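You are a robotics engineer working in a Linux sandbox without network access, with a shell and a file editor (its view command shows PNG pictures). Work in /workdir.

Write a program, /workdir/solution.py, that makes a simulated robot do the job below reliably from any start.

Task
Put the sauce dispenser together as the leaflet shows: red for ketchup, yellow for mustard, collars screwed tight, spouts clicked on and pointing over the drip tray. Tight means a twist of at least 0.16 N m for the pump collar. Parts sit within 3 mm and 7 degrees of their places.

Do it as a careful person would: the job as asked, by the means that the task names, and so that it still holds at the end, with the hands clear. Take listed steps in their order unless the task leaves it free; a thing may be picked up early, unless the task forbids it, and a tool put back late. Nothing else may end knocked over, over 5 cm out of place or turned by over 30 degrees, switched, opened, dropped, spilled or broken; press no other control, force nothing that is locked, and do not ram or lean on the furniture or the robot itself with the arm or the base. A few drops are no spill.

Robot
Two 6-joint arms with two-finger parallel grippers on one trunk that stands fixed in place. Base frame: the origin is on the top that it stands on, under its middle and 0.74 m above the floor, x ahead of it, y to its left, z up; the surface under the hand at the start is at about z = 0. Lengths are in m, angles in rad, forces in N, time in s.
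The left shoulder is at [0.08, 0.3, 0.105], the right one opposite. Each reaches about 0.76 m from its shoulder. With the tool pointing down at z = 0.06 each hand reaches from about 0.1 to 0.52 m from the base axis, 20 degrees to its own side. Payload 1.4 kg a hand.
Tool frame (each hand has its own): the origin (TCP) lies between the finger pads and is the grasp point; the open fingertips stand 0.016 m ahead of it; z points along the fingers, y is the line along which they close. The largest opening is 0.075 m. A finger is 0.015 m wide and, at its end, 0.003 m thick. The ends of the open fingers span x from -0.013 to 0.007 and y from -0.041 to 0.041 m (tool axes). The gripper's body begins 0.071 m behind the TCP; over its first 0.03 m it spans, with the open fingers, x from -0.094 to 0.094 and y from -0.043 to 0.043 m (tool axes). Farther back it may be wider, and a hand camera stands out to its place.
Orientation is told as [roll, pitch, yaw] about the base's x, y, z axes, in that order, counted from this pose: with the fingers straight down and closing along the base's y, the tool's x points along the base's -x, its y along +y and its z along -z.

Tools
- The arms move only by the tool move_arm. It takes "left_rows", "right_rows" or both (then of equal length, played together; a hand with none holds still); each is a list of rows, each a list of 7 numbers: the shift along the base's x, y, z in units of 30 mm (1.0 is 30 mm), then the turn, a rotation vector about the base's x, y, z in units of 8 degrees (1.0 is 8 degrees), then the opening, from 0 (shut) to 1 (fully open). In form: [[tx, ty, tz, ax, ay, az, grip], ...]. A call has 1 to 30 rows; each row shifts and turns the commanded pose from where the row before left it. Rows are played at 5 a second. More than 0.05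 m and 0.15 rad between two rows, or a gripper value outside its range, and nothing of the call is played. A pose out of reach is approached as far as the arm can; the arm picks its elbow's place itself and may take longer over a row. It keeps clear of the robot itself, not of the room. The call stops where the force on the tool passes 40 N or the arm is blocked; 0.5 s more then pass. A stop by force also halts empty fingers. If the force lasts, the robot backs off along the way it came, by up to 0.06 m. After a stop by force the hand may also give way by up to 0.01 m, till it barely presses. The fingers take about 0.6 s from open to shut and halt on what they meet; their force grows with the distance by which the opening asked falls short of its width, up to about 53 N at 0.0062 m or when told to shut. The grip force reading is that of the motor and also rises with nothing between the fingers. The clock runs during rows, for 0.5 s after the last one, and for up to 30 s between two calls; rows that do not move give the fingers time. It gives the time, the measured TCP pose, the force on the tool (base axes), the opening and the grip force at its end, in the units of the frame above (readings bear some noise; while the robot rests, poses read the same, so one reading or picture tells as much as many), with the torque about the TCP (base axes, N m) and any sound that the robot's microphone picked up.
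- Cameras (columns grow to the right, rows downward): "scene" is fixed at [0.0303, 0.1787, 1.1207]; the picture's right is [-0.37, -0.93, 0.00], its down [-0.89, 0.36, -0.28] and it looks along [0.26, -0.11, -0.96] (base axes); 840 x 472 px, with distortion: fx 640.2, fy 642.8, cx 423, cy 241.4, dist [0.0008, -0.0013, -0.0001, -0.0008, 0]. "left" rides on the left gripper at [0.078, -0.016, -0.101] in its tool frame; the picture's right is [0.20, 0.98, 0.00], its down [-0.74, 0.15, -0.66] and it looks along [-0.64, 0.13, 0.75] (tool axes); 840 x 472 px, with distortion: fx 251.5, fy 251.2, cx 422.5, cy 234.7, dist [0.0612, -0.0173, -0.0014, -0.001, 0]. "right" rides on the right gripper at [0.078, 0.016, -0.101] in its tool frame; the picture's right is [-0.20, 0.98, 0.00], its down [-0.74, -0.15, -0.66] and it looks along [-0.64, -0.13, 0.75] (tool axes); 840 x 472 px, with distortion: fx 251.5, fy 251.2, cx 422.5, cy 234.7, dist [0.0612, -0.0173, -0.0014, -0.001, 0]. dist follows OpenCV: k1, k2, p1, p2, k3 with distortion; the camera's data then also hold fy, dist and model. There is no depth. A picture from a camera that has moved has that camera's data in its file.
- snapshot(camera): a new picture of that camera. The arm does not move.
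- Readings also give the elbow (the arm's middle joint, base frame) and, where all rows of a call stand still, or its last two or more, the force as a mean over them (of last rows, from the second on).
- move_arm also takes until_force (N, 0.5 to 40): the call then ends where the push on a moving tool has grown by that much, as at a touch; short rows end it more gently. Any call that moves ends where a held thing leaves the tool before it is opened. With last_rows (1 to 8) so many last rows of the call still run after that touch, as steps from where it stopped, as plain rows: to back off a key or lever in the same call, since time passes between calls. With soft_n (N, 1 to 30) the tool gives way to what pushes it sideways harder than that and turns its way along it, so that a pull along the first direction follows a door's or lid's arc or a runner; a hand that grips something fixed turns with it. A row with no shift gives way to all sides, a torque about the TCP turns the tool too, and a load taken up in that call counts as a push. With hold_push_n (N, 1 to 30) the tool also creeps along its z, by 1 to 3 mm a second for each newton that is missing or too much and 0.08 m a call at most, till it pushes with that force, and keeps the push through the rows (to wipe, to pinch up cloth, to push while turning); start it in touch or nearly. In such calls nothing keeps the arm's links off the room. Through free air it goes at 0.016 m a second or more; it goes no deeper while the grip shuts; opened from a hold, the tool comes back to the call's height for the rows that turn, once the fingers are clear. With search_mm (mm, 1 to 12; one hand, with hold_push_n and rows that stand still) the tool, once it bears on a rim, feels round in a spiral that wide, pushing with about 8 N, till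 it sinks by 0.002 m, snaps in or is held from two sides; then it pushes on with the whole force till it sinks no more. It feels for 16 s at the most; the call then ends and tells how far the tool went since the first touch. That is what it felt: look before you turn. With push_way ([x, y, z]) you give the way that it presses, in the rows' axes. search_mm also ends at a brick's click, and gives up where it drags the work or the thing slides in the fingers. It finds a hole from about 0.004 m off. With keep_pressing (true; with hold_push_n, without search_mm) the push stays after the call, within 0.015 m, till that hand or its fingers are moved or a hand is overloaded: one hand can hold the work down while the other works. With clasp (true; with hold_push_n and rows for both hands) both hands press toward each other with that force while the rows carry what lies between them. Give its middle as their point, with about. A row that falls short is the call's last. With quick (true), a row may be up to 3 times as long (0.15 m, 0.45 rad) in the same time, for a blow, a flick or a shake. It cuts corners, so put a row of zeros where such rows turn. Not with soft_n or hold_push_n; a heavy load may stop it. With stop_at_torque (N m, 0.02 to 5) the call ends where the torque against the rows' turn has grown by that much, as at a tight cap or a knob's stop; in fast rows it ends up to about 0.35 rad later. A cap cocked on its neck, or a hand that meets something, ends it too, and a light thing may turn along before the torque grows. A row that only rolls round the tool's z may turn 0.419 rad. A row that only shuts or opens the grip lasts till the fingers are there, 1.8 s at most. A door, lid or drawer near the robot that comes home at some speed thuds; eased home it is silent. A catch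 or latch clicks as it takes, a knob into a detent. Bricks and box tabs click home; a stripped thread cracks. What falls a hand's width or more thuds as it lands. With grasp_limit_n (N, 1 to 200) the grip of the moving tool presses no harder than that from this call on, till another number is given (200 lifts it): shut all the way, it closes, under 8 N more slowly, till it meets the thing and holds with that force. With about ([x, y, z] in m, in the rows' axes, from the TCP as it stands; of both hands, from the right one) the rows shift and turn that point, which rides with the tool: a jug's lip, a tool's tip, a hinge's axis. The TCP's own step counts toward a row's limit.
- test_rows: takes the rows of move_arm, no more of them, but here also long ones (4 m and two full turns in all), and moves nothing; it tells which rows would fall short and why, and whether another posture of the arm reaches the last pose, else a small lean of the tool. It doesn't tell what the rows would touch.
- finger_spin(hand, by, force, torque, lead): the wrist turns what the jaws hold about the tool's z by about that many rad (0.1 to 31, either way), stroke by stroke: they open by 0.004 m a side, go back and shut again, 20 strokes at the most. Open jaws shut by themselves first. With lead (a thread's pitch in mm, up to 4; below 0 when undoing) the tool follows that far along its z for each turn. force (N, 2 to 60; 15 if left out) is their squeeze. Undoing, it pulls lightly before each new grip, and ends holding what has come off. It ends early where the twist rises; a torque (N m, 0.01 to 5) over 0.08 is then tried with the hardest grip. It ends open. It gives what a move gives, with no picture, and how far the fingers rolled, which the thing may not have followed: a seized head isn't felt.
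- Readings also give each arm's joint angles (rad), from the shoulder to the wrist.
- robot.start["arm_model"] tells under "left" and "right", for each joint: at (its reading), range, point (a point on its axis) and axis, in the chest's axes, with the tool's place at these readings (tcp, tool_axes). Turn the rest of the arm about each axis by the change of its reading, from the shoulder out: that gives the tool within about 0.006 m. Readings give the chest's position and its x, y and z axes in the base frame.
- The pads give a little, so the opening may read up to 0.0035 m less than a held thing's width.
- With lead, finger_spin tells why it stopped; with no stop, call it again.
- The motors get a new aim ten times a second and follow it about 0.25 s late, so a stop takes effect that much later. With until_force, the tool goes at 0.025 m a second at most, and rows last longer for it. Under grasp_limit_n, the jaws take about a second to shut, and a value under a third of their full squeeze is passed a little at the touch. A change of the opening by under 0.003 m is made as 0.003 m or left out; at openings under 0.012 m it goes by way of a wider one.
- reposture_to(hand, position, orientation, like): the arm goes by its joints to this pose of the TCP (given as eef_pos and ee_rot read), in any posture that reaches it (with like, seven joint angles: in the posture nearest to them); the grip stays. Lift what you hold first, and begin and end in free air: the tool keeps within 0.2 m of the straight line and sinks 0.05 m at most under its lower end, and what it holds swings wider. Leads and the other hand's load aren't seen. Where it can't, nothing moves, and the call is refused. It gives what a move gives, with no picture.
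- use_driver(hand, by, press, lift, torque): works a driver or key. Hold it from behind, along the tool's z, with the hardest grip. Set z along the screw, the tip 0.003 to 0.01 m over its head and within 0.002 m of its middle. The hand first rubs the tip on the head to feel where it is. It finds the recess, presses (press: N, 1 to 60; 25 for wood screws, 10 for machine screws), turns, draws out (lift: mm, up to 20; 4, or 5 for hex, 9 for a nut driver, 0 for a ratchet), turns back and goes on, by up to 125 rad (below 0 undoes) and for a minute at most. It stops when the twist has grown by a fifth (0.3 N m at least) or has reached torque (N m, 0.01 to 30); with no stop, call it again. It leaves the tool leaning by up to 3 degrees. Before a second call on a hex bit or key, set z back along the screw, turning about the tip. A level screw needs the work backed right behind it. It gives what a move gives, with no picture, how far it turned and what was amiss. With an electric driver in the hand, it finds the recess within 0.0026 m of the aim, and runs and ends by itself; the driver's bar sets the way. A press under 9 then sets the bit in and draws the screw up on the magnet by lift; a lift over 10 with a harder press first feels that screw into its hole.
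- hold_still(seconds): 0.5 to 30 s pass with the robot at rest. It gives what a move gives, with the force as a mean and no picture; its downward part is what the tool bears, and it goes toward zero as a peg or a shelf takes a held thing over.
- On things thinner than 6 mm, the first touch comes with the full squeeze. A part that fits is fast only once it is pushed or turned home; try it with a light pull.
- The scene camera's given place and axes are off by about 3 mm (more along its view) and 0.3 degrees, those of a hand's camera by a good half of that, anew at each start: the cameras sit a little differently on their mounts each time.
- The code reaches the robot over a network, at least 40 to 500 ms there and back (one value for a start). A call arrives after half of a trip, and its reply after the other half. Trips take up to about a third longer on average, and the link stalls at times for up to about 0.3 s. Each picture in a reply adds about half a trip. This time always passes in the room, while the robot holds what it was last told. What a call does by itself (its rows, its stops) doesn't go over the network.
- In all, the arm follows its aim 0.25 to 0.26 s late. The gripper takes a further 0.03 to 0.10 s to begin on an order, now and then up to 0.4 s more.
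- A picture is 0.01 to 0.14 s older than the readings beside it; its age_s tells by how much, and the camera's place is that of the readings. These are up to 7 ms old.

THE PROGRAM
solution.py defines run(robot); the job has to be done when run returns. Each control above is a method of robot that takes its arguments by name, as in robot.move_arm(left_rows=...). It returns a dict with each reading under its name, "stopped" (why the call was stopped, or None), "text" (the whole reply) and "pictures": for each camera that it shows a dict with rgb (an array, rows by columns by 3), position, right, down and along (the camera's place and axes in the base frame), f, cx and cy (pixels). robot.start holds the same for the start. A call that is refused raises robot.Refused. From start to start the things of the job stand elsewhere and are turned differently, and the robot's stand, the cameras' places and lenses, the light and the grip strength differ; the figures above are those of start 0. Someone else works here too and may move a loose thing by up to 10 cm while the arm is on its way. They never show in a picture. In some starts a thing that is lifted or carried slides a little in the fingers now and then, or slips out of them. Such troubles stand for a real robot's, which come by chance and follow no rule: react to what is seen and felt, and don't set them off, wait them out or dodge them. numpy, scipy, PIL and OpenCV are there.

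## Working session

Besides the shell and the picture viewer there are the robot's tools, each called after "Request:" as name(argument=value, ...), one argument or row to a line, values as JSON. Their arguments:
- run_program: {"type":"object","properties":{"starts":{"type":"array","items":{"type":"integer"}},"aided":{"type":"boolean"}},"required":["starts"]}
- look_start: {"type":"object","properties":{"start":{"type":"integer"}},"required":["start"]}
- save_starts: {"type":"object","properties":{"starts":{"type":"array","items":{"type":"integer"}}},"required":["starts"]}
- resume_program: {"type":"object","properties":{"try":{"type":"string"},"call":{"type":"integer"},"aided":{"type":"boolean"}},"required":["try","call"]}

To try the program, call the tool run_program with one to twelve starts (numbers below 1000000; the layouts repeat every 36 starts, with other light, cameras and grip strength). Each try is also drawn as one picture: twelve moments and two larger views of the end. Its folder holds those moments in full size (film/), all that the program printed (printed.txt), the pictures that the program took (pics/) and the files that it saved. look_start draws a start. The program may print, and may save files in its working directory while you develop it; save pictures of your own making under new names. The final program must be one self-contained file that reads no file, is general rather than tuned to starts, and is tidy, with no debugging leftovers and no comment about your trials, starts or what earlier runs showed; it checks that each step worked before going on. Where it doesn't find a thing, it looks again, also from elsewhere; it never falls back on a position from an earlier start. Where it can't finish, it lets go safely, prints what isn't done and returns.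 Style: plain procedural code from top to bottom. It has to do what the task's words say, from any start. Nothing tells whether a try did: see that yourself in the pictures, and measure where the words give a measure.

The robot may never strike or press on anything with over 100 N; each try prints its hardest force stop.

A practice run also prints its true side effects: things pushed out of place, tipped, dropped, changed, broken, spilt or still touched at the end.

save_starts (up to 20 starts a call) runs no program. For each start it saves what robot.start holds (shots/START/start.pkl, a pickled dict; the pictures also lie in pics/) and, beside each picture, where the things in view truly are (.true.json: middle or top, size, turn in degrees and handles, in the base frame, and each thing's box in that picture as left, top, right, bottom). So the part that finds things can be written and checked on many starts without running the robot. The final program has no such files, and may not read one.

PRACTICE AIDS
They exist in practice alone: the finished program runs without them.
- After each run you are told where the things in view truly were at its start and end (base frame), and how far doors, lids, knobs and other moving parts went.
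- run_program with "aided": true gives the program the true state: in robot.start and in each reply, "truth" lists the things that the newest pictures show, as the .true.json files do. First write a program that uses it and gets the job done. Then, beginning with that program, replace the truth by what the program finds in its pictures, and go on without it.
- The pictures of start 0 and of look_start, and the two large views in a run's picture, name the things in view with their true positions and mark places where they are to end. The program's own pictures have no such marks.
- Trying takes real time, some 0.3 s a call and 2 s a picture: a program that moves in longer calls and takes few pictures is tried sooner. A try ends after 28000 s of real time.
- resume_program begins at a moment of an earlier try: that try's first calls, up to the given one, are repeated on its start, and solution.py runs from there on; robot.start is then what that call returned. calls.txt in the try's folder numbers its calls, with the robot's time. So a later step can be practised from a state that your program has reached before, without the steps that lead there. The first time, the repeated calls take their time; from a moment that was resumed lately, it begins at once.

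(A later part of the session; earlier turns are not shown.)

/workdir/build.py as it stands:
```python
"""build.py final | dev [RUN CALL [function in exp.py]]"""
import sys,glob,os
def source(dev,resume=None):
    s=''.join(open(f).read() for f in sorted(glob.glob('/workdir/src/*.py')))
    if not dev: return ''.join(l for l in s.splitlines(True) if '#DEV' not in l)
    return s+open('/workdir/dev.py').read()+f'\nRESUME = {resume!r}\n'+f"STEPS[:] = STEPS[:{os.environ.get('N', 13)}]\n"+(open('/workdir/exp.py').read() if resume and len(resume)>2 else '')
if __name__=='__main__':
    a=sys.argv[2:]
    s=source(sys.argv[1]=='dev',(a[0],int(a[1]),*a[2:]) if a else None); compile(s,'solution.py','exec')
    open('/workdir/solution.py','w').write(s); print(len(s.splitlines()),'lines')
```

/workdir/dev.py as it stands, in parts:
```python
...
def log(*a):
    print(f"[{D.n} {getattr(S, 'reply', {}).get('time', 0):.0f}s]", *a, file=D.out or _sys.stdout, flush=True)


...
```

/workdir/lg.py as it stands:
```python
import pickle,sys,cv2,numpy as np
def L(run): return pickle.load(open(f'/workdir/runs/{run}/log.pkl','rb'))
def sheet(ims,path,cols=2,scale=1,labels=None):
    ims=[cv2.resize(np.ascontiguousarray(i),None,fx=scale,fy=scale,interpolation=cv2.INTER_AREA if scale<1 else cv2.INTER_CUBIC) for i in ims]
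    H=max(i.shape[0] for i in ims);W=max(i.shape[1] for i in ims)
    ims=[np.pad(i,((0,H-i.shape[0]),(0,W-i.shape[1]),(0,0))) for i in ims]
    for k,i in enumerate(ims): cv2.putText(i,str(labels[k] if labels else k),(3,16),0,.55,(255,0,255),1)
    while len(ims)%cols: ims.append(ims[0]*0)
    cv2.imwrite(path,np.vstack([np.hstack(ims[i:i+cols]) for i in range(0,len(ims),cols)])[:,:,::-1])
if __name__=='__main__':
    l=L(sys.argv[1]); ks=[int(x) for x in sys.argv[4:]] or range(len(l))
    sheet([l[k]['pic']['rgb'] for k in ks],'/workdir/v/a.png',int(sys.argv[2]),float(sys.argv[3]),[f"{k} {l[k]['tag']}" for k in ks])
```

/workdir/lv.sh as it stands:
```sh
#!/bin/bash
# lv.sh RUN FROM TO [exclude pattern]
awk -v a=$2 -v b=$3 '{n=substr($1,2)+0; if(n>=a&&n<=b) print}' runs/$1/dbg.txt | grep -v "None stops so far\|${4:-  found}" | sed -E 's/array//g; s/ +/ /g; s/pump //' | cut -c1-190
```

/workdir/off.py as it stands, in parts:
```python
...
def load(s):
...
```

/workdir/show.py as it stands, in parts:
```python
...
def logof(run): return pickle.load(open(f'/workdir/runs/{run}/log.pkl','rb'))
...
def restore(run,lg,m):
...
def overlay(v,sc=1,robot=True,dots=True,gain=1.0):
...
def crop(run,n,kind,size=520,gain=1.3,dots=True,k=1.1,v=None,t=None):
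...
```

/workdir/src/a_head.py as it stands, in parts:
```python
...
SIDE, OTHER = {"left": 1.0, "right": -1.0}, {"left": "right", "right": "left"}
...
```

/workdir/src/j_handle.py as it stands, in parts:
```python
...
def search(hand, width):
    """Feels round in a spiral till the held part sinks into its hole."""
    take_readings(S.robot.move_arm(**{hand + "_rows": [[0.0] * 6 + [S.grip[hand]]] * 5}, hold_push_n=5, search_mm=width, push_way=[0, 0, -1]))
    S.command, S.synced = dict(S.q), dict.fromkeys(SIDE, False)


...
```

```bash
cd /workdir && ./lv.sh 036_start48 633 700 "zzz" | cut -c1-260 | head -30; grep "^\[636" runs/036_start48/dbg.txt | cut -c1-700; python3 - <<'E'
from show import *
run='036_start48'; lg=logof(run)
for k in range(630,645):
    name,kw,r=lg['calls'][k]
    if isinstance(r,dict) and 'left_eef_pos' in r: print(k,name,[len(kw.get(h+'_rows',[])) for h in SIDE],np.array(r['left_eef_pos'])*1000,np.array(r['left_joint angles']).round(2),r['left_force'],r['left_opening'],r['left_grasp_force'],r['stopped'] and r['stopped'][:30])
for m in lg['views']:
    if 625<m['n']<700: print(m['n'],m['tag'],[(t['centre'],t['yaw']) for t in m['truth'] if 'dispenser' in t['name']])
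E
```

```text
[633 1098s] collar 0.66 0.7 bear 0.81 ('collar', [0.435, 0.158, 0.112], 85.0, 0, [0.092, 0.132])
[633 1098s] rod [ 0.042 -0.399] 0
[633 1098s] DONE collar red
[634 1098s] DRAG collar left 3.94306833290054 0 75 75
[636 1105s] NOTE move_arm stopped in row 15 (left hand): the held thing left the tool; the commanded pose is now the measured one stopped in row 15 (left hand): the held thing left the tool;
[636 1109s] SETBACK no free way for the arm
[637 1109s] lost dispenser None -0.06 0.61 [0.371 0.14 ]
[665 1156s] refit dispenser [0.27 0.28 0.34 0.34 0.28 0.33 0.3 0.36 0.29]
[665 1156s] refit dispenser [0.33 0.42 0.36 0.37 0.33 0.38 0.31 0.39 0.38]
[665 1156s] refit dispenser [0.16 0.28 0.28 0.26 0.29 0.28 0.23 0.27]
[665 1156s] refit dispenser [0.2 0.17 0.35 0.3 0.34 0.18 0.29 0.22 0.19]
[665 1156s] refit dispenser [0.15 0.18 0.21 0.2 0.22 0.23 0.23 0.2 0.2 ]
[665 1156s] found collar None [1.55 1.25 1.05 0.98] [0.828 0.365] err [ 0.6 2.5 -0. ]
[668 1174s] refit dispenser [0.33 0.32 0.34 0.31 0.3 0.32 0.36 0.34 0.31]
[668 1174s] refit dispenser [0.34 0.44 0.34 0.35 0.32 0.38 0.34 0.34 0.36]
[668 1174s] refit dispenser [0.14 0.15 0.16 0.25 0.17 0.19 0.18 0.16 0.16]
[668 1174s] refit dispenser [0.3 0.31 0.33 0.35 0.28 0.36 0.33 0.31 0.26]
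[668 1174s] refit dispenser [0.39 0.38 0.43 0.4 0.38 0.44 0.41 0.43]
[673 1194s] refit dispenser [0.14 0.15 0.16 0.25 0.17 0.19 0.18 0.16 0.16]
[673 1194s] refit dispenser [0.31 0.36 0.35 0.3 0.31 0.35 0.26 0.3 0.3 ]
[673 1194s] refit dispenser [0.14 0.14 0.15 0.18 0.15 0.22 0.15 0.16 0.16]
[673 1194s] refit dispenser [0.16 0.28 0.28 0.26 0.29 0.28 0.23 0.27]
[673 1194s] refit dispenser [0.38 0.53 0.51 0.49 0.47 0.44 0.45 0.47 0.45]
[678 1217s] refit dispenser [0.11 0.25 0.21 0.26 0.09 0.26 0.1 0.18 0.15]
[678 1217s] refit dispenser [0.24 0.62 0.45 0.45 0.56 0.48 0.55 0.29 0.27]
[678 1217s] refit dispenser [0.14 0.15 0.16 0.25 0.17 0.19 0.18 0.16 0.16]
[678 1217s] refit dispenser [0.3 0.36 0.32 0.28 0.32 0.3 0.29]
[678 1217s] refit dispenser [0.39 0.4 0.46 0.4 0.38]
[683 1238s] refit dispenser [0.11 0.25 0.21 0.26 0.09 0.26 0.1 0.18 0.15]
[683 1238s] refit dispenser [0.37 0.39 0.34 0.42 0.34 0.31 0.33 0.39 0.42]
[636 1105s]   NOTE move_arm stopped in row 15 (left hand): the held thing left the tool; the commanded pose is now the measured one stopped in row 15 (left hand): the held thing left the tool; the commanded pose is now the measured one
[636 1109s] SETBACK no free way for the arm
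630 move_arm [2, 0] [438.7 158.6 133.4] [0.36 0.46 0.   1.21 1.31 1.79 1.05] [1.9, -0.3, 1.0] 0.0677 0.0 None
631 move_arm [14, 0] [434.  158.3 130.7] [0.36 0.43 0.   1.27 1.18 1.58 0.08] [0.7, -0.5, 1.0] 0.0677 0.1 None
632 move_arm [6, 0] [423.6 162.1 170.4] [0.36 0.42 0.   1.12 1.34 1.58 0.08] [2.9, -1.4, 1.0] 0.0677 0.0 None
635 move_arm [2, 0] [423.6 162.4 170.4] [0.36 0.42 0.   1.12 1.34 1.58 0.08] [1.8, -1.7, 0.9] 0.013 11.3 None
636 move_arm [20, 0] [758.4 292.3 113.6] [ 0.07  1.04  0.    0.73  0.29  1.62 -0.88] [0.6, -0.2, 0.0] 0.0 30.3 stopped in row 15 (left hand):
638 reposture_to [0, 0] [758.4 291.8 113.6] [ 0.07  1.04  0.    0.73  0.29  1.62 -0.88] [-1.4, 0.0, -0.4] 0.0 30.3 None
639 move_arm [16, 0] [238.5 274.7 308.9] [ 0.13 -0.76  0.    1.74  1.2   1.56 -0.02] [0.5, 1.7, -0.3] 0.0 30.1 None
640 reposture_to [0, 0] [238.5 274.7 308.8] [ 0.13 -0.76  0.    1.74  1.2   1.56 -0.02] [-0.4, 1.4, 0.2] 0.0 29.9 None
641 move_arm [0, 8] [238.5 274.6 308.7] [ 0.13 -0.76  0.    1.74  1.2   1.56 -0.02] [-0.1, 1.3, 0.0] 0.0 30.7 None
643 reposture_to [0, 0] [238.5 274.7 308.8] [ 0.13 -0.76  0.    1.74  1.2   1.56 -0.02] [-0.7, 0.0, -0.7] 0.0 30.3 None
644 move_arm [12, 0] [158.  454.7 303.9] [-0.99 -0.75  0.    1.75  1.2   1.59  0.  ] [1.4, -0.4, 1.0] 0.0 30.5 None
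633 screw [([0.37, 0.139, 0.052], -136.0)]
642 scene [([0.527, 0.155, 0.082], -100.0)]
645 scene [([0.527, 0.155, 0.082], -100.0)]
650 again [([0.527, 0.155, 0.082], -100.0)]
653 again [([0.527, 0.155, 0.082], -100.0)]
656 again [([0.527, 0.155, 0.082], -100.0)]
659 again [([0.527, 0.155, 0.082], -100.0)]
662 again [([0.527, 0.155, 0.082], -100.0)]
665 again [([0.527, 0.155, 0.082], -100.0)]
668 around [([0.527, 0.155, 0.082], -100.0)]
673 around [([0.527, 0.155, 0.082], -100.0)]
678 around [([0.527, 0.155, 0.082], -100.0)]
683 around [([0.527, 0.155, 0.082], -100.0)]
688 around [([0.527, 0.155, 0.082], -100.0)]
688 around [([0.527, 0.155, 0.082], -100.0)]
693 around [([0.527, 0.155, 0.082], -100.0)]
698 loose [([0.527, 0.155, 0.082], -100.0)]
```

```bash
cd /workdir && grep -n "passed its limit" runs/036_start36/dbg.txt | cut -c1-200; ./lv.sh 036_start36 700 772 "  miss\|refit\|slid?" | sed -E 's/bear ([0-9.]+) \[[^]]*\]/b\1/; s/held ([0-9.]+) ([0-9.]+) \[[^]]*\]/h\1 \2/' | cut -c1-160 | tail -22; echo; ./lv.sh 036_start48 1005 1056 "  miss\|refit\|slid?" | sed -E 's/bear ([0-9.]+) \[[^]]*\]/b\1/; s/held ([0-9.]+) ([0-9.]+) \[[^]]*\]/h\1 \2/' | cut -c1-160 | tail -22
```

```text
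260:[777 1336s]   NOTE move_arm stopped in row 6 (left hand): the force on the tool passed its limit at 47 N (the readings are from after the stop); the commanded pose is now the measured one stopped 
[702 1222s] lined 1 2 0.6 b0.74 h0.87 0.85 rel (([-0.4, -0.4, 0.2]), 1)
[707 1228s] sunk False [153.7, 151.3, 151.2, 150.6] [ 1.771 0.482 -1.065] [ 0.211 0.2 -1.065]
[708 1228s] NOTE move_arm stopped in row 5 (left hand): it sank and bears again, or is held from two sides; the commanded pose is now the measured one the left 
[708 1237s] searched False [ 6.498 -1.941 -3.449] (([ 5.8, -2.3, -8.5]), 1)
[711 1240s] high b0.77 h0.25 0.49 rel (([-2.4, 0.4, 1.4]), 11) aim [ 1.317 -0.181 -0.389]
[719 1249s] lined 1 2 0.7 b0.76 h0.60 0.62 rel (([-1.4, -0.1, 1.3]), 4)
[723 1254s] sunk False [150.2, 150.0, 149.3] [ 3.799 -1.046 -0.54 ] [ 1.064 -0.382 -0.54 ]
[724 1254s] NOTE move_arm None the left tool went since the first touch: [-0.0028, 0.0, -0.0016]
[724 1272s] searched False [ 7.458 -4.519 -2.721] (([ 2.5, -3.7, -6.9]), 4)
[727 1274s] high b0.74 h0.20 0.45 rel (([-0.3, -0.2, 3.4]), 11) aim [-0.509 -0.443 -0.22 ]
[771 1323s] lined 7 32 6.1 b0.71 h0.45 0.46 rel (([1. , 0.7, 2.4]), 15)
[771 1323s] SETBACK the collar can't be lined up

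[1010 1833s] lined 1 3 0.7 b0.67 h0.73 0.76 rel (([0.8, 0.1, 0. ]), 1)
[1014 1838s] sunk False [153.8, 152.6, 150.1] [-0.335 0.491 -0.087] [ 0.314 -0.028 -0.087]
[1015 1838s] NOTE move_arm None the right tool went since the first touch: [-0.001, -0.0004, 0.0014]
[1015 1856s] searched False [ 2.147 1.196 -0.691] (([ 1.5, 0.3, -4.7]), 1)
[1018 1859s] high b0.69 h0.82 0.80 rel (([0.7, 0.7, 0.1]), 5) aim [-1.281 0.159 0.341]
[1028 1871s] lined 2 6 0.8 b0.73 h0.83 0.80 rel (([ 1.1, 0.3, -0.6]), 1)
[1033 1878s] sunk False [152.4, 150.0, 149.8, 149.6] [-0.672 -0.109 -0.358] [-1.256 0.509 -0.358]
[1034 1878s] NOTE move_arm None the right tool went since the first touch: [0.0004, 0.0007, 0.0008]
[1034 1896s] searched False [ 2.006 1.328 -0.858] (([ 3.9, 0.6, -6.9]), 1)
[1035 1896s] NOTE reposture_to stopped (right hand): the force on the tool passed its limit at 40 N (the readings are from after the stop); the commanded pose i
[1037 1899s] high b0.67 h0.83 0.83 rel (([ 0.8, 1.1, -0.3]), 3) aim [-0.815 -1.036 0.244]
[1046 1909s] lined 2 5 0.2 b0.72 h0.80 0.81 rel (([ 0.8, 0.9, -0.7]), 0)
[1051 1916s] sunk False [155.3, 150.5, 150.4, 150.1] [-0.373 -1.629 0.036] [-0.726 -1.087 0.036]
[1052 1916s] NOTE move_arm None the right tool went since the first touch: [0.0005, 0.0008, -0.0034]
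[1052 1934s] searched True [ -0.555 1.696 -10.237] (([ 0.8, 3.5, -16.2]), 0)
[1052 1934s] lowered [ 0.26 2.732 -2.237] [-2.3, -3.4, 2.1]
[1053 1934s] NOTE move_arm None right hand out of reach, approached as far as the arm can: row 1 (row 1: the arm can't take that pose from this posture; short b
[1056 1939s] seated 0.77 [ 0.271 0.218 0.115 0.005 0.076 -0. ] b0.69 ('collar', [0.41, -0.014, 0.121], -180.0, 0, [0.101, 0.141])
[1056 1939s] SCREW right 27 [-330. -210.] 1.94
```

```bash
cd /workdir && ./lv.sh 036_start36 771 860 "  miss\|refit\|slid?" | sed -E 's/bear ([0-9.]+) \[[^]]*\]/b\1/; s/held ([0-9.]+) ([0-9.]+) \[[^]]*\]/h\1 \2/' | cut -c1-160 | head -22; python3 - <<'E'
from show import *
run='036_start36'; lg=logof(run)
for k in range(768,790):
    name,kw,r=lg['calls'][k]
    if isinstance(r,dict) and 'left_eef_pos' in r: print(k,name,[len(kw.get(h+'_rows',[])) for h in SIDE],np.array(r['left_eef_pos'])*1000,r['left_force'],r['left_opening'],r['stopped'] and r['stopped'][:30])
ns=[m['n'] for m in lg['views'] if 695<m['n']<800]; print(ns)
ims=[crop(run,n,'collar',400,1.6,True,1.7) for n in ns[:4]]
sheet(ims,'v/a.png',4,1,['']*len(ims))
E
grep -h "searched" runs/0{29,33,36}_*/dbg.txt | awk '{print $4}' | sort | uniq -c
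```

```text
[771 1323s] lined 7 32 6.1 b0.71 h0.45 0.46 rel (([1. , 0.7, 2.4]), 15)
[771 1323s] SETBACK the collar can't be lined up
[777 1336s] NOTE move_arm stopped in row 6 (left hand): the force on the tool passed its limit at 47 N (the readings are from after the stop); the commanded pos
[787 1349s] set down [45.3, 45.2] [0.197 0.005 0.007]
[790 1352s] PICK collar left 1.16 tilt 27 27 at [0.198 0.005] to [0.372 0.197 0.102] 
[793 1358s] loose collar 0.64 0.78 [ 4.2 -6.677 0. ] err [ 2.4 -4.6 0. ]
[797 1362s] loose collar 0.62 0.74 [0.669 0.461 0. ] err [ 3.1 -4.2 0. ]
[802 1368s] lifted 48.4 h0.65 0.69 err [ 2.6 -4. 0.6]
[805 1378s] rod [-0.057 -0.329] 6
[805 1378s] high b0.75 h0.79 0.78 rel (([ 1.1, 0.9, -0.3]), 1) aim [0. 0. 0.]
[811 1384s] lined 1 2 0.4 b0.79 h0.77 0.75 rel (([ 0.7, 1.1, -1.1]), 2)
[816 1390s] sunk False [181.5, 180.1, 179.7, 179.3] [ 4.464 -1.618 -0.579] [-0.107 -0.32 -0.579]
[818 1392s] high b0.74 h0.78 0.80 rel (([ 1.2, 0.7, -0.9]), 2) aim [-0.7 0.864 -0.052]
[828 1402s] lined 2 5 0.3 b0.80 h0.74 0.74 rel (([ 1.2, 0.8, -0.4]), 0)
[833 1408s] sunk False [181.6, 180.2, 180.1, 179.4] [ 5.306 -0.766 -0.668] [-0.769 0.777 -0.668]
[835 1410s] high b0.73 h0.77 0.77 rel (([ 0.8, 0.7, -0.6]), 0) aim [ 1.578 -0.06 -0.155]
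[843 1418s] lined 1 4 0.5 b0.80 h0.72 0.75 rel (([ 1.3, 0.8, -0.7]), 1)
[848 1424s] sunk False [183.1, 180.6, 180.0, 179.4] [ 5.505 -1.66 -1.013] [ 1.412 -0.363 -1.013]
[850 1426s] high b0.73 h0.76 0.79 rel (([ 0.7, 0.4, -0.8]), 1) aim [-2.332 -0.797 -0.255]
[858 1434s] lined 1 4 0.5 b0.81 h0.72 0.75 rel (([ 0.4, 0.2, -0.4]), 1)
768 move_arm [2, 0] [379.6 198.4 142.9] [-0.9, 0.4, -0.4] 0.0487 None
769 move_arm [2, 0] [379.6 198.5 142.9] [0.6, 0.3, 0.5] 0.0487 None
770 move_arm [2, 0] [379.6 198.7 142.9] [0.6, -0.1, 0.1] 0.0487 None
771 move_arm [2, 0] [379.8 199.3 142.9] [-0.2, -0.7, 0.2] 0.0487 None
772 move_arm [9, 0] [380.7 199.1 212.2] [-0.2, -0.5, -1.1] 0.0487 None
773 move_arm [30, 0] [212.6  17.9  57.2] [1.1, 0.9, 2.6] 0.0487 None
774 move_arm [3, 0] [213.3  15.   53.4] [0.2, 0.8, -0.6] 0.0487 None
776 reposture_to [0, 0] [213.3  15.1  53.3] [0.1, 0.6, -0.8] 0.0487 None
777 move_arm [6, 0] [214.5  14.2  32.8] [-1.8, 2.6, 4.5] 0.0487 stopped in row 6 (left hand): 
778 reposture_to [0, 0] [214.4  14.1  32.8] [-0.6, 0.1, -0.9] 0.0487 None
779 move_arm [2, 0] [214.3  13.6  31.5] [-1.4, 3.1, 11.1] 0.0487 None
780 move_arm [2, 0] [213.9  13.5  31. ] [-1.4, 7.4, 12.9] 0.0487 None
781 move_arm [2, 0] [214.1  13.3  30.6] [-0.8, 5.3, 11.2] 0.0487 None
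782 reposture_to [0, 0] [214.   13.5  30.5] [-0.3, 2.3, 4.7] 0.0487 None
783 move_arm [2, 0] [214.   12.9  30.4] [-0.8, 3.7, 7.9] 0.0487 None
784 move_arm [2, 0] [213.6  12.6  30.5] [-1.7, 5.3, 11.0] 0.0487 None
785 move_arm [2, 0] [213.9  13.   30.2] [-1.5, 4.5, 8.0] 0.0487 None
786 move_arm [2, 0] [214.   13.1  30.1] [-3.1, 6.9, 10.1] 0.0487 None
787 move_arm [1, 0] [213.9  12.9  30.3] [1.6, -1.7, -0.7] 0.0487 None
788 move_arm [2, 0] [214.7  13.   30.2] [1.3, -2.1, -1.3] 0.0748 None
789 move_arm [6, 0] [200.   47.9  54.5] [-1.9, 0.8, 0.1] 0.0748 None
[702, 719, 767, 793, 797]
     20 False
     12 True
```

View /workdir/v/a.png

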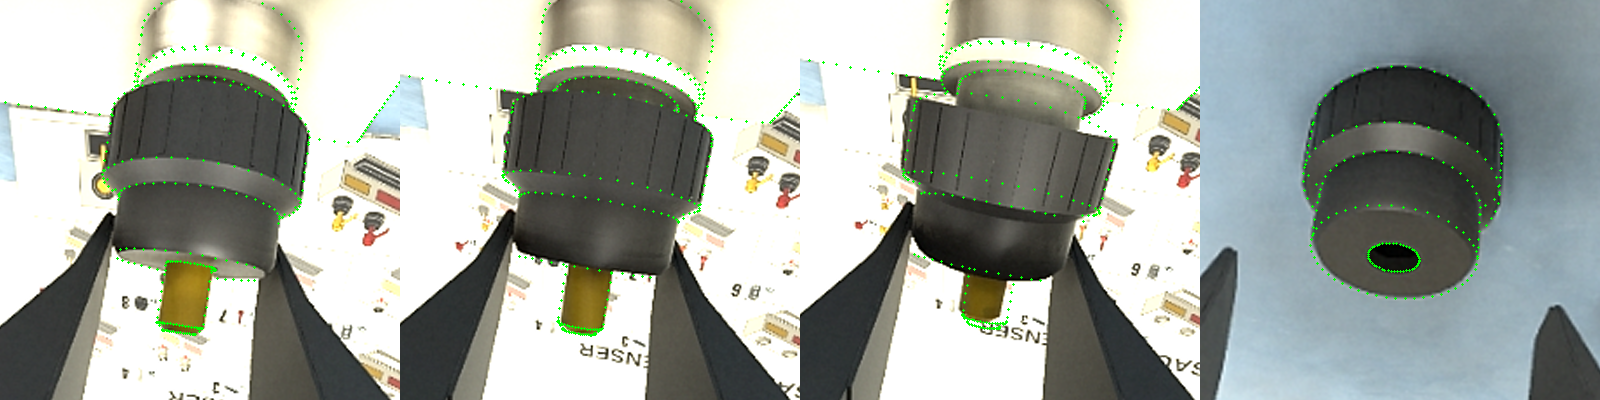

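```bash
cd /workdir && cat > sq.py <<'E'
import re,glob,sys,collections
seqs=collections.defaultdict(list)
for f in sorted(glob.glob('runs/0*/dbg.txt')):
    if int(f[5:8])<int(sys.argv[1]): continue
    kind=None; s=''
    for l in open(f):
        m=re.search(r'PICK (\w+)',l)
        if m or 'DONE' in l or 'SETBACK' in l:
            if s: seqs[kind].append(s+('!' if 'SETBACK' in l else ''))
            s=''
            if m: kind=m[1]
        elif '  sunk ' in l: s+='Y' if 'True' in l else 'n'
        elif '  searched ' in l: s+='S' if 'True' in l else 's'
for k,v in seqs.items(): print(k,len(v),sorted(collections.Counter(v).items(),key=lambda x:-x[1]))
E
python3 sq.py 24
```

```text
barrel 72 [('Y', 71), ('nnY', 1)]
spring 69 [('Y', 41), ('nY', 10), ('nS', 6), ('nsY', 3), ('nnnnnS', 2), ('nsnS', 1), ('nsnsnsnsns!', 1), ('nsnsY!', 1), ('nsnsnsY', 1), ('nnnnnsnsY', 1), ('nnnnnsnS', 1), ('nnY', 1)]
plunger 64 [('Y', 61), ('nnY', 2), ('nY', 1)]
collar 66 [('YY', 32), ('YnS', 7), ('YnsY', 7), ('YnsnS', 6), ('nYY', 3), ('YnsnsnS', 2), ('YnsnsnsnS', 2), ('YnsnsnsY', 1), ('nnYnsnS', 1), ('YnsnsY', 1), ('YnsnsnsnsnS', 1), ('Ynsns!', 1), ('nnnYY', 1), ('nnnnnnnnn!', 1)]
spout 68 [('Y', 58), ('nY', 4), ('Y!', 3), ('nnnnnnnnn!', 2), ('nY!', 1)]
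```

```bash
cd /workdir && cat > f.sh <<'E'
#!/bin/bash
./lv.sh $1 $2 $3 "  miss\|refit\|slid?\|  found${4:+\|$4}" | sed -E 's/bear ([0-9.]+) \[[^]]*\]/b\1/; s/held ([0-9.]+) ([0-9.]+) \[[^]]*\]/h\1 \2/; s/np.int64//' | cut -c1-150
E
chmod +x f.sh; ./f.sh 036_start39 70 330 "slid \[" | head -30; ./f.sh 036_start39 128 160 | grep slid | head -16;  ./f.sh 036_start44 905 975 | head -30
```

```text
[70 139s] calibration [0.86 0.85 0.86 0.86 0.85 0.85 0. 0.85 0.89 0.82 0.87 0.87 0.9 0.83 0.82 0.81 0.85 0.85 0.83]
[70 139s] {'left': (([ 0.34, -0.14, -0.22, -2.54, -1.86, -0.84]), ([-11.8, 0.9, 1. , 0.3, -1.2, 0.6])), 'right': (([ 0.1 , 0.06, -0.02, -1.04, -1.68, 
[70 139s] MAP [] missing []
[71 139s] PICK tray left 6.92 tilt 39 39 at [0.695 0.243] to [0.28 0.24 0. ] 
[75 163s] loose tray 0.63 0.78 [-2.222 2.641 0. ] err [-2.9 1.3 1.3 -0.3]
[80 169s] loose tray 0.63 0.6 [-3.146 -6.271 0. ] err [-6. -5. 1.3 -1.5]
[89 179s] lifted 1.8 h0.55 0.73 err [-2.6 -0.1 1.6 0.3]
[105 204s] set down [30.0, 28.1, 28.1, 28.0] [0.279 0.241 0.004]
[108 208s] PICK tray left 2.32 tilt 15 15 at [0.28 0.241] to [0.505 0.15 0.005] 
[111 215s] loose tray 0.65 0.7 [4.561 0.657 0. ] err [-0.8 -0.6 1.3 -0. ]
[115 220s] loose tray 0.61 0.72 [ 0.111 -1.217 -0. ] err [-0.7 -1.8 1.3 -0.1]
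[120 226s] lifted 2.2 h0.21 0.78 err [-1. -2.7 -0.6 0. ]
[132 244s] lined 2 4 0.7 b0.84 h0.75 0.84 rel (([-0.3, -1.3, -0.3]), 13)
[137 249s] touch [48.8, 48.5, 47.4] [-9. -4.7 14.6] (([-0.2, -2.5, -0.1]), 13) ('drip tray', [0.509, 0.146, 0.038], -46.0, 13, [0.017, 0.06])
[150 274s] walls 0.8195814934517792 6.778949966457965 None
[182 308s] lined 6 20 0.8 b0.82 h0.68 0.73 rel (([ 0.3, -1.2, 0. ]), 14)
[190 316s] touch [45.0, 40.4, 35.3, 33.0, 32.9, 32.8] [-13.4 -8.6 1.5] (([ 0.1, -1.9, -0.2]), 15) ('drip tray', [0.51, 0.14, 0.024], -46.0, 15, [0.004
[202 342s] walls -11.42687732530373 3.893109273755767 None
[211 351s] lined 1 4 0.7 b0.77 h0.71 0.74 rel (([-0.1, -0.9, -0.8]), 15)
[216 356s] touch [49.4, 48.2, 45.9] [-14.8 -1.2 11.2] (([-0.3, -0.7, -0.6]), 15) ('drip tray', [0.516, 0.143, 0.036], -46.0, 15, [0.012, 0.059])
[226 375s] walls 1.4841052358549045 None None
[227 375s] SETBACK the tray won't go into its recess
[246 402s] set down [35.8, 32.5, 31.0, 30.0, 28.4, 28.1, 28.0] [ 0.278 0.399 -0.003]
[249 406s] PICK tray left 3.2 tilt 12 12 at [0.278 0.399] to [0.505 0.15 0.005] 
[252 409s] loose tray 0.58 0.82 [0.175 1.2 0. ] err [-2.4 2.7 1.3 -0.5]
[256 414s] loose tray 0.58 0.76 [-0.131 0.134 0. ] err [-2.5 2.8 1.3 -0.3]
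[260 418s] lifted 2.2 h0.36 0.55 err [-1.2 2.8 -0.4 -0.2]
[268 432s] lined 1 1 0.6 b0.84 h0.65 0.71 rel (([ 1.1, -1.4, -0.1]), 14)
[273 436s] touch [51.1, 50.8, 50.5] [-8.8 -4. 18.1] (([ 1.3, -2.4, -0.6]), 14) ('drip tray', [0.508, 0.147, 0.043], -46.0, 14, [0.02, 0.066])
[283 456s] walls 0.7688590415679125 -3.5655949251814887 None
[138 251s] slid [-9. -4. 13.1] (5, (12)) [-7.5 -5. 10.7] [11.9 4.1 -0.4] [4.7, -0.3, 0.5]
[139 252s] slid [-4. -4. 13.1] (5, (12)) [ 0. -6.6 2.5] [12.7 3.3 -0. ] [7.5, -0.9, -0.8]
[140 254s] slid [ 1. -4. 13.1] (5, (12)) [ 0.2 -5.2 4.8] [12.3 4.4 -0.2] [1.7, -0.1, -2.0]
[141 256s] slid [ 6. -4. 13.1] (5, (12)) [ 0.3 -5. 4. ] [12.4 5.4 -0.6] [3.0, -1.1, -0.1]
[142 258s] slid [11. -4. 13.1] (5, (12)) [ 0.8 -4.7 4.3] [11.9 5.9 -0.7] [5.4, -2.7, 0.1]
[143 261s] slid [-2.7 -4. 13.1] (-2, (12)) [-2.9 -1.8 16.9] [11.6 -1.2 -0.2] [-2.9, 0.8, -1.2]
[144 263s] slid [-2.7 1. 13.1] (-2, (12)) [-3.8 0.6 16.6] [11.7 -1.4 0. ] [-3.7, 0.4, -1.2]
[145 265s] slid [-2.7 6. 13.1] (-2, (12)) [-5.9 6.8 15.9] [11.5 -1.2 0.4] [-4.7, 0.6, -1.4]
[145 265s] slid [-2.7 11. 13.1] (-2, (12)) [-5.9 6.8 15.9] [11.5 -1.2 0.4] [-4.7, 0.6, -1.4]
[145 265s] slid [-2.7 16. 13.1] (-2, (12)) [-5.9 6.8 15.9] [11.5 -1.2 0.4] [-4.7, 0.6, -1.4]
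[146 268s] slid [-2.7 6.8 13.1] (-2.5, 0) [-8.1 8.4 14.1] [ 0.4 -1.1 -0.5] [2.2, 0.3, 2.1]
[147 270s] slid [-7.7 6.8 13.1] (-2.5, 0) [-9.4 8. 16.3] [-0. -1.6 -0.4] [-3.0, 0.2, 0.1]
[148 271s] slid [-12.7 6.8 13.1] (-2.5, 0) [-12.8 8. 16.5] [-0.1 -1.8 -0.5] [-5.9, 0.9, -2.0]
[149 273s] slid [-17.7 6.8 13.1] (-2.5, 0) [-17.7 7.5 17.2] [-0.1 -2. -0.4] [-0.9, -0.6, -0.6]
[150 274s] slid [-22.7 6.8 13.1] (-2.5, 0) [-21.7 8.1 16.9] [-0.2 -2. -0.5] [-4.8, 1.1, -1.0]
[912 1671s] lifted 32.7 h0.49 0.74 err [ -63.7 15.4 1.7 -133.7]
[923 1691s] set down [27.1, 24.4, 22.2, 22.2, 22.1] [0.277 0.32 0.001]
[926 1695s] PICK spout left 1.2 tilt 24 24 at [0.277 0.32 ] to [0.225 0.028 0.164] 
[929 1702s] loose spout 0.57 0.62 [-0.413 1.382 0. ] err [-29.9 60.1 -0. 145. ]
[933 1712s] loose spout 0.6 0.65 [ 0.648 -2.505 0. ] err [ 5.9 38.4 -0. 71.8]
[933 1712s] SETBACK the hand can't get to the spout
[937 1717s] PICK spout right 3.35 tilt 51 51 at [0.277 0.319] to [0.225 0.028 0.164] 
[941 1724s] NOTE move_arm None the right forearm leant on something, up to 8 N
[943 1733s] loose spout 0.51 0.32 [-1.107 6.879 0. ] err [ 7.8 27.6 -0. 40.9]
[943 1733s] SETBACK the hand can't get to the spout
[944 1733s] PICK spout left 3.15 tilt 0 0 at [0.276 0.326] to [0.28 0.24 0. ] 
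[946 1744s] NOTE move_arm None the right forearm leant on something, up to 9 N
[951 1760s] loose spout 0.66 0.79 [ 1.462 -5.326 0. ] err [-1.4 1.2 0. -0.2]
[955 1768s] loose spout 0.68 0.83 [ 0.063 -1.379 0. ] err [-1.3 -0.2 0. -0.1]
[960 1774s] lifted 32.2 h0.46 0.83 err [-2.7 0.5 0.4 -0. ]
[971 1796s] set down [25.5, 23.5, 23.4, 23.4] [0.278 0.241 0.001]
[974 1799s] PICK spout left 1.29 tilt 24 24 at [0.278 0.241] to [0.225 0.028 0.164] 
```

```bash
cd /workdir && python3 - <<'E'
from show import *
ims=[];labels=[]
for run,ns in (('036_start39',(137,273)),('036_start44',(929,933,943,951))):
    lg=logof(run)
    for n in ns:
        m=[m for m in lg['views'] if m['n']==n][-1]
        ims.append(overlay(restore(run,lg,m),1,False,True,1.2)); labels.append(f'{run} {n}')
        print(n,[(t['name'][5:],t['centre'],t['yaw']) for t in m['truth'] if 'spout' in t['name'] or 'disp' in t['name']])
sheet(ims,'v/a.png',2,1,labels)
lg=logof('036_start39')
for k in [*range(132,138),*range(268,274)]:
    name,kw,r=lg['calls'][k]
    if isinstance(r,dict) and 'left_eef_pos' in r: print(k,name,np.array(r['left_eef_pos'])*1000,np.array(r['left_joint angles']).round(2),r['left_force'],r['left_torque'])
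E
```

```text
137 [(' dispenser', [0.468, 0.114, 0.052], 135.0), ('spout', [0.527, 0.309, 0.015], 69.0), ('spout', [0.306, -0.327, 0.015], -79.0)]
273 [(' dispenser', [0.468, 0.114, 0.052], 135.0), ('spout', [0.527, 0.309, 0.015], 69.0), ('spout', [0.306, -0.327, 0.015], -79.0)]
929 [(' dispenser', [0.288, 0.055, 0.052], 176.0), ('spout', [0.349, 0.055, 0.178], 176.0), ('spout', [0.302, 0.295, 0.015], 43.0)]
933 [(' dispenser', [0.288, 0.055, 0.052], 176.0), ('spout', [0.349, 0.055, 0.178], 176.0), ('spout', [0.302, 0.295, 0.015], 43.0)]
943 [(' dispenser', [0.288, 0.055, 0.052], 176.0), ('spout', [0.349, 0.055, 0.178], 176.0), ('spout', [0.302, 0.295, 0.015], 43.0)]
951 [(' dispenser', [0.288, 0.055, 0.052], 176.0), ('spout', [0.349, 0.055, 0.178], 176.0), ('spout', [0.302, 0.295, 0.015], 43.0)]
133 move_arm [506.8 186.1  48.3] [ 0.18  0.87  0.    0.89  1.28  1.23 -0.57] [-3.3, 0.1, -1.0] [-0.01, -0.01, 0.03]
134 move_arm [506.7 186.5  48. ] [ 0.18  0.86  0.    0.9   1.28  1.23 -0.57] [0.0, -0.4, 1.1] [0.0, 0.03, -0.02]
135 move_arm [506.3 186.7  46.9] [ 0.18  0.87  0.    0.9   1.28  1.23 -0.57] [-0.9, -0.3, 0.5] [0.0, 0.06, -0.02]
136 move_arm [506.3 186.2  47.1] [ 0.18  0.87  0.    0.89  1.28  1.23 -0.57] [-2.7, 0.7, -1.2] [-0.01, -0.08, -0.03]
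269 move_arm [506.3 187.2  51. ] [ 0.18  0.94  0.    0.74  1.4   1.26 -0.57] [-3.2, 0.2, -0.1] [0.01, 0.0, 0.04]
270 move_arm [506.2 187.3  50.7] [ 0.18  0.94  0.    0.75  1.4   1.26 -0.57] [-0.5, 0.7, 1.6] [0.04, 0.03, 0.01]
271 move_arm [506.  187.2  50.5] [ 0.18  0.94  0.    0.75  1.4   1.26 -0.57] [-0.1, -0.3, 1.4] [0.01, 0.03, 0.01]
272 move_arm [505.9 187.5  50.6] [ 0.18  0.94  0.    0.75  1.4   1.26 -0.57] [-2.1, 0.5, -1.1] [0.03, -0.01, 0.0]
```

View /workdir/v/a.png

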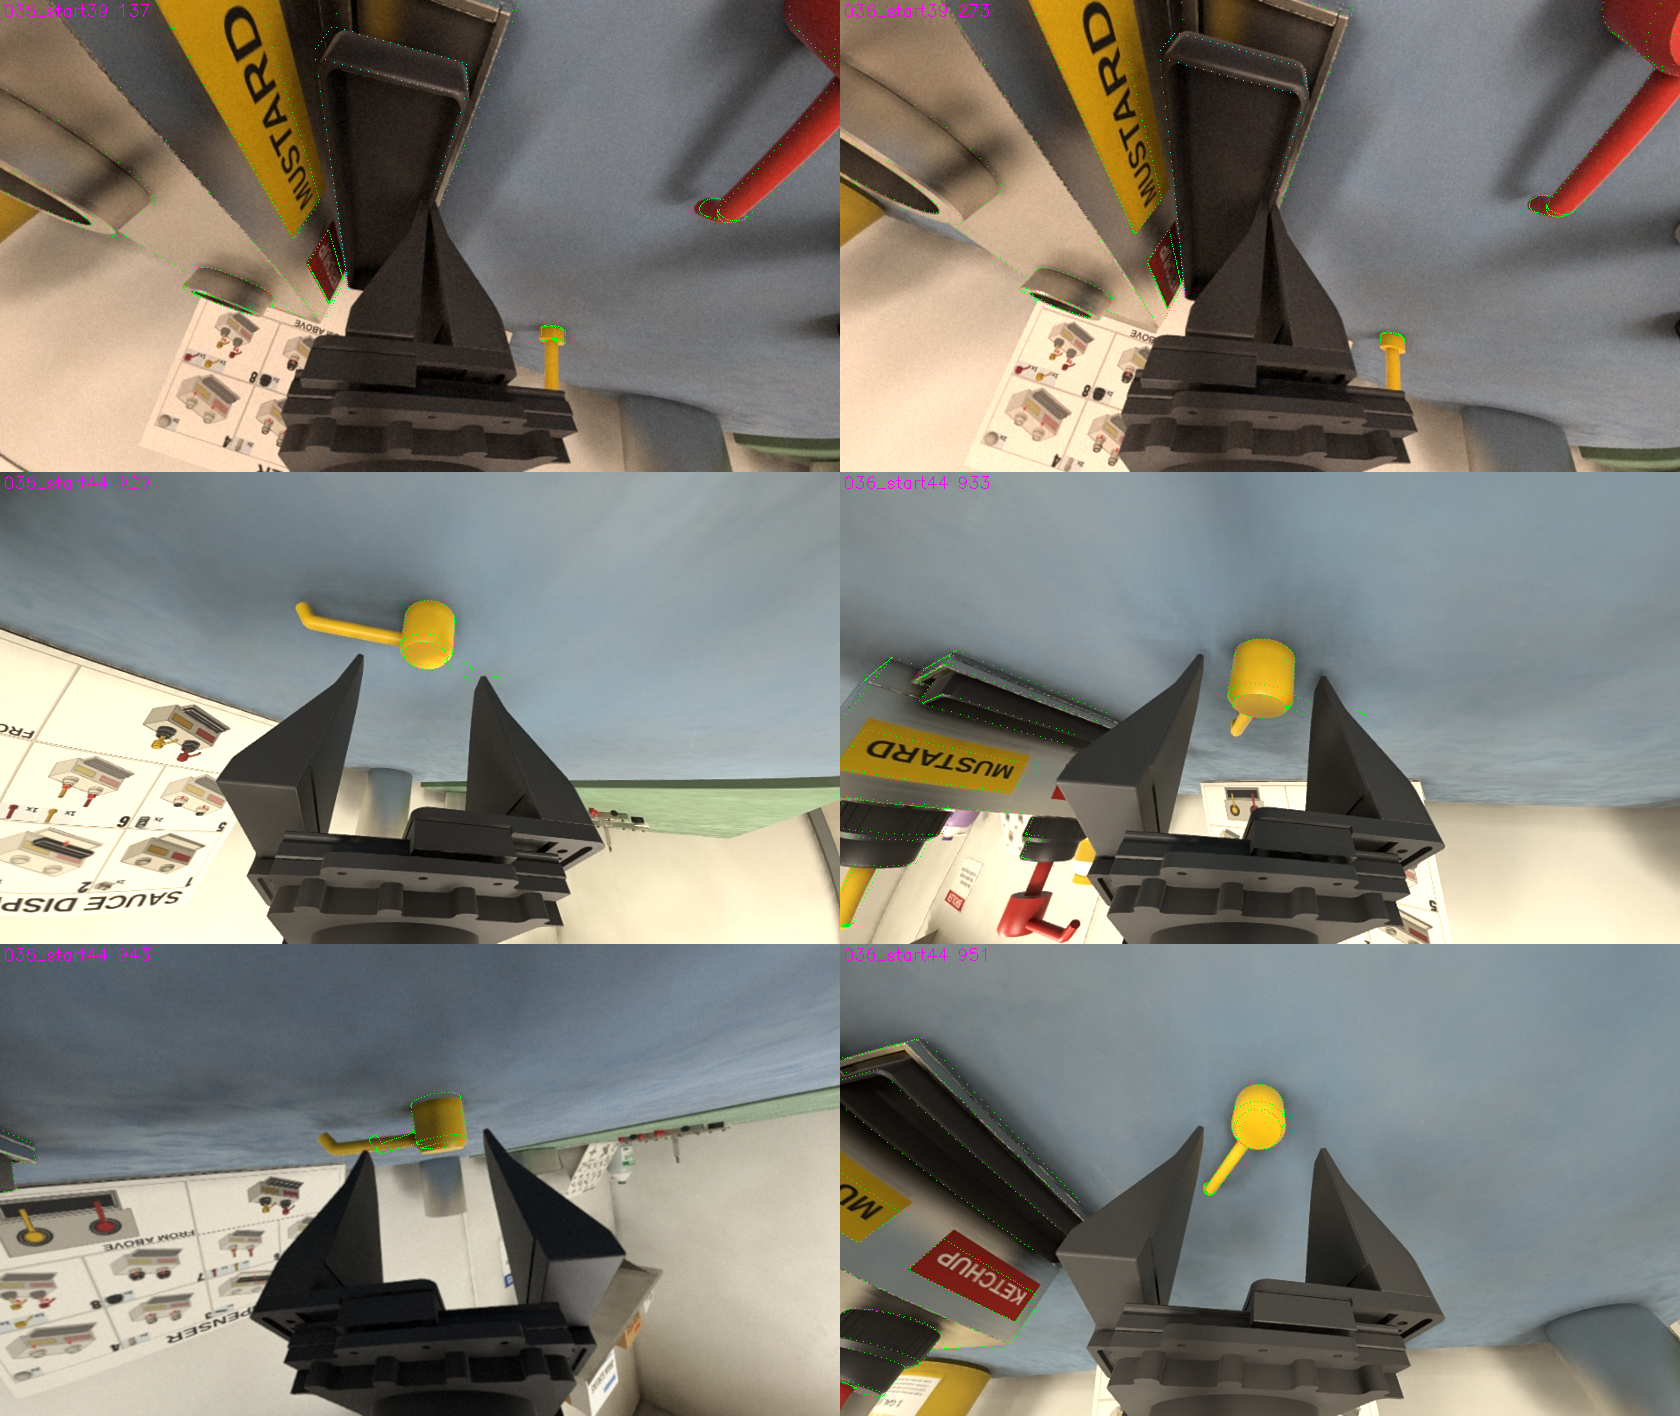

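```bash
cd /workdir && cat > t.py <<'E'
import pickle,re,glob,collections,numpy as np
np.set_printoptions(precision=1,suppress=True,linewidth=200)
out=collections.defaultdict(list)
for d in sorted(glob.glob('runs/036_*')+glob.glob('runs/031_*')+glob.glob('runs/029_*')):
    lg=pickle.load(open(d+'/log.pkl','rb')); calls=[c for c in lg['calls'] if isinstance(c[2],dict)]
    for l in open(d+'/dbg.txt'):
        m=re.match(r'\[(\d+) \d+s\]   (set down|touch |touched|sunk False|sunk True)',l)
        if not m: continue
        n=int(m[1])-(m[2]=='touch ')
        name,kw,r=calls[n-1]
        if name!='move_arm': continue
        h='left' if 'left_rows' in kw else 'right'
        f=r[h+'_force'][2]
        out[m[2]].append(f)
        if m[2]=='touch ': print(d[5:],n,f,calls[n-2][2].get(h+'_force',[0,0,0])[2],re.sub(' +',' ',l[l.index('touch'):l.index('(')])[:90])
for k,v in out.items(): print(k,len(v),np.percentile(v,[0,5,25,50,75,95,100]))
E
python3 t.py
```

```text
029_start20 101 4.7 2.9 touch [42.6, 40.5, 38.8, 38.8, 38.3] [-5.3 7.3 11.2] 
029_start20 119 4.5 3.9 touch [32.4, 31.7] [2.6 3. 3.1] 
029_start23 133 3.7 2.8 touch [40.0, 39.2, 38.1] [-9.2 5.5 11.7] 
029_start23 151 4.6 2.8 touch [36.5, 36.3] [2.5 1.3 8.4] 
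029_start23 165 3.1 3.0 touch [41.9, 38.9, 38.5, 37.8] [-9.4 6. 10.8] 
029_start23 183 4.5 2.3 touch [32.3, 31.9] [0.1 0.5 3.9] 
029_start23 200 4.1 2.6 touch [41.4, 40.0, 39.8, 38.1] [-9.9 4.7 11.1] 
029_start23 218 6.5 4.7 touch [36.4, 36.3] [2.1 5.6 8.2] 
029_start23 267 3.7 0.4 touch [44.9, 41.3, 40.6, 40.1] [-7. 6.2 15.8] 
029_start23 285 3.1 1.1 touch [35.5, 35.2] [1.6 1.4 7. ] 
029_start34 110 8.7 6.5 touch [42.2, 39.6, 38.2, 37.2, 36.9, 36.6] [-6.1 8.3 13.5] 
029_start34 135 8.1 6.5 touch [34.5, 33.3, 31.8, 31.6, 29.7, 29.3, 28.2, 28.2, 28.1] [ 1. -0.8 2.9] 
029_start35 157 3.8 1.8 touch [41.9, 38.7, 38.6, 38.2] [-5.8 4. 12.9] 
029_start35 175 3.5 2.2 touch [33.8, 33.6] [1.1 1.3 4.6] 
029_start47 140 5.0 3.2 touch [48.5, 46.1, 44.1, 42.3, 42.2, 40.7, 40.6, 39.2, 39.1, 38.4] [-6.6 6.7 17.2] 
029_start47 161 7.5 7.0 touch [35.9, 35.8, 34.3, 34.2, 33.7] [2. 1.9 8.5] 
029_start49 101 2.9 2.3 touch [46.0, 42.2, 42.2, 42.0] [-6.4 5.3 12.9] 
029_start49 119 2.4 1.6 touch [38.7, 37.8] [4.4 7.7 7. ] 
029_start50 131 5.4 1.9 touch [39.2, 39.2, 38.8] [-7.6 4.9 13.3] 
029_start50 149 3.6 2.4 touch [32.6, 32.5] [3. 3.5 6.2] 
029_start51 97 2.1 -0.4 touch [41.4, 37.4, 37.0, 36.3] [-7. 6.8 10.7] 
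029_start51 115 2.7 1.8 touch [30.2, 29.7] [1.2 0.8 2.7] 
029_start53 105 5.4 2.9 touch [42.0, 39.9, 39.8, 39.3] [-6.3 5.9 12.4] 
029_start53 123 4.6 1.6 touch [35.9, 35.7] [2.7 4.5 7.1] 
029_start53 168 3.3 2.1 touch [46.2, 43.6, 43.5, 42.7] [-7.5 3.9 19.5] 
029_start53 186 4.5 4.5 touch [37.9, 37.8] [ 9.3 10.1 11.8] 
029_start53 228 2.2 1.4 touch [44.6, 39.6, 38.6, 36.8] [-6.5 7.2 13. ] 
029_start53 246 3.4 2.0 touch [37.2, 37.0] [-1.2 5.9 9.2] 
029_start53 299 1.2 1.4 touch [45.9, 43.5, 41.5, 39.4, 37.1, 36.4, 36.3] [-6.7 6.3 14.5] 
029_start53 317 3.9 3.0 touch [36.0, 35.9] [ 5.7 4. 11. ] 
029_start53 372 5.6 4.2 touch [46.8, 44.5, 42.3, 40.0, 37.6, 36.2, 36.1, 36.0] [-7. 6.8 14.2] 
029_start53 390 2.9 1.2 touch [32.8, 32.6] [6.5 0.4 6.6] 
029_start53 452 4.4 3.1 touch [38.8, 35.8, 33.0, 32.8, 32.2] [-3.1 5.9 7.8] 
029_start53 470 2.9 1.3 touch [33.9, 33.6] [ 8.8 10.6 8. ] 
029_start53 497 3.5 2.0 touch [42.4, 40.6, 38.5, 35.9, 34.5, 34.3, 34.1] [-5.1 6.2 9. ] 
029_start53 515 5.3 3.8 touch [33.3, 32.9] [ 9.5 10.1 7.4] 
029_start53 532 4.1 2.1 touch [40.7, 36.8, 34.7, 34.5, 33.9] [-4.3 6.2 9. ] 
029_start53 550 4.1 1.3 touch [33.4, 33.2] [8.9 9.5 7.2] 
029_start53 604 2.2 2.0 touch [49.7, 45.9, 45.7, 41.7, 41.3, 41.2] [-4.9 6.6 9.8] 
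029_start53 622 2.5 1.4 touch [38.7, 38.4] [6.3 8.9 5.6] 
029_start53 696 3.2 2.4 touch [36.3, 31.7, 31.0, 30.4] [-7.9 7.8 13.9] 
029_start53 714 5.0 2.8 touch [28.3, 28.2] [8.4 7.7 8.4] 
029_start53 765 4.8 3.3 touch [29.8, 28.2, 28.1, 28.0] [-6.3 8.5 10.5] 
029_start53 783 5.0 3.2 touch [28.3, 28.1] [9.3 7.5 8.7] 
029_start53 798 4.4 3.2 touch [35.3, 32.4, 29.3, 29.2, 29.1] [-5.7 7. 8.4] 
029_start53 816 5.4 3.0 touch [29.2, 29.1] [8.4 7.6 6.6] 
029_start53 917 3.4 1.3 touch [43.9, 41.1, 41.0, 40.1] [-7.3 3.9 12.9] 
029_start53 936 3.3 3.1 touch [31.6, 31.5, 31.4] [1.9 1.1 2.2] 
031_start12 230 5.3 3.3 touch [48.1, 43.3, 39.9, 37.6, 33.9, 33.1, 32.9, 32.7] [-3.8 0.8 2.3] 
031_start18 107 3.7 3.8 touch [48.6, 44.6, 41.4, 41.2, 39.5, 39.4, 38.4] [-7.5 -2.5 5.8] 
031_start23 104 3.8 2.9 touch [50.6, 46.8, 43.5, 39.0, 35.3, 34.4, 34.1] [-5.2 -2.3 3.8] 
031_start25 182 4.4 1.8 touch [43.3, 39.2, 35.1, 34.7, 34.2] [-7.4 -1. 4.3] 
031_start30 101 3.1 1.5 touch [46.9, 42.7, 38.9, 37.1, 36.9, 36.7] [-6.5 -4.2 6.2] 
031_start49 103 3.3 3.3 touch [53.2, 49.7, 46.9, 43.5, 40.3, 40.0, 35.4, 32.2, 32.0, 31.8] [-6.8 -8.6 2.1] 
031_start53 109 6.3 3.0 touch [48.2, 42.9, 39.0, 37.2, 37.2, 36.9] [-5.6 -2.1 5.6] 
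031_start6 113 6.8 4.5 touch [47.0, 43.7, 40.9, 38.0, 36.7, 36.0, 35.9, 35.8] [-5.5 -1.1 4.9] 
031_start7 182 3.3 1.6 touch [45.8, 43.7, 41.1, 40.0, 37.5, 35.3, 32.6, 32.0, 31.7] [-4.2 -6.5 4.2] 
036_start36 174 3.3 2.0 touch [50.0, 49.6, 43.9, 41.6, 41.0, 37.2, 37.0, 36.9] [-7.8 -5.3 7. ] 
036_start37 100 1.2 -0.5 touch [48.1, 48.0, 43.4, 39.5, 38.3, 37.9] [-8.6 -5.6 5.2] 
036_start38 175 2.5 1.5 touch [50.5, 48.8, 47.6, 45.9, 44.0, 42.2, 40.1, 37.9, 37.0, 36.6] [-5.7 3. 6.9] 
036_start39 136 0.5 1.1 touch [48.8, 48.5, 47.4] [-9. -4.7 14.6] 
036_start39 189 4.9 3.5 touch [45.0, 40.4, 35.3, 33.0, 32.9, 32.8] [-13.4 -8.6 1.5] 
036_start39 215 0.0 -0.5 touch [49.4, 48.2, 45.9] [-14.8 -1.2 11.2] 
036_start39 272 1.4 1.6 touch [51.1, 50.8, 50.5] [-8.8 -4. 18.1] 
036_start39 308 1.5 0.6 touch [47.0, 41.0, 38.0, 35.2, 34.9, 33.3] [-13.1 -8.9 4.1] 
036_start41 146 3.9 3.3 touch [50.0, 47.9, 44.7, 41.1, 39.4, 35.9, 33.4, 33.1, 32.9] [-5.9 -1.3 2.4] 
036_start42 103 5.4 2.4 touch [49.5, 46.8, 44.7, 42.0, 39.5, 36.5, 36.2, 35.8] [-4.8 -0.2 6.4] 
036_start44 106 7.5 3.4 touch [48.8, 44.7, 40.3, 35.6, 34.1, 33.7, 31.6, 31.5, 31.5] [-7.1 -2.9 3.7] 
036_start48 107 7.2 4.8 touch [44.8, 39.9, 35.5, 34.5, 34.3, 34.0] [-8. -1.4 4.2] 
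036_start76 105 4.8 2.7 touch [49.5, 45.0, 40.7, 39.0, 38.9, 38.6] [-6.2 -2.7 7.8] 
touch  70 [0.  1.3 3.1 3.8 5.  7.4 8.7]
sunk True 184 [-3.3 -1.9 -0.9 -0.2  0.3  1.9  2.7]
touched 30 [0.9 1.4 3.2 4.2 4.7 6.  8.9]
set down 23 [ 3.2  4.   5.4  6.1  7.1  9.1 10.1]
sunk False 76 [-0.3  0.3  1.8  2.7  4.   5.   6.2]
```

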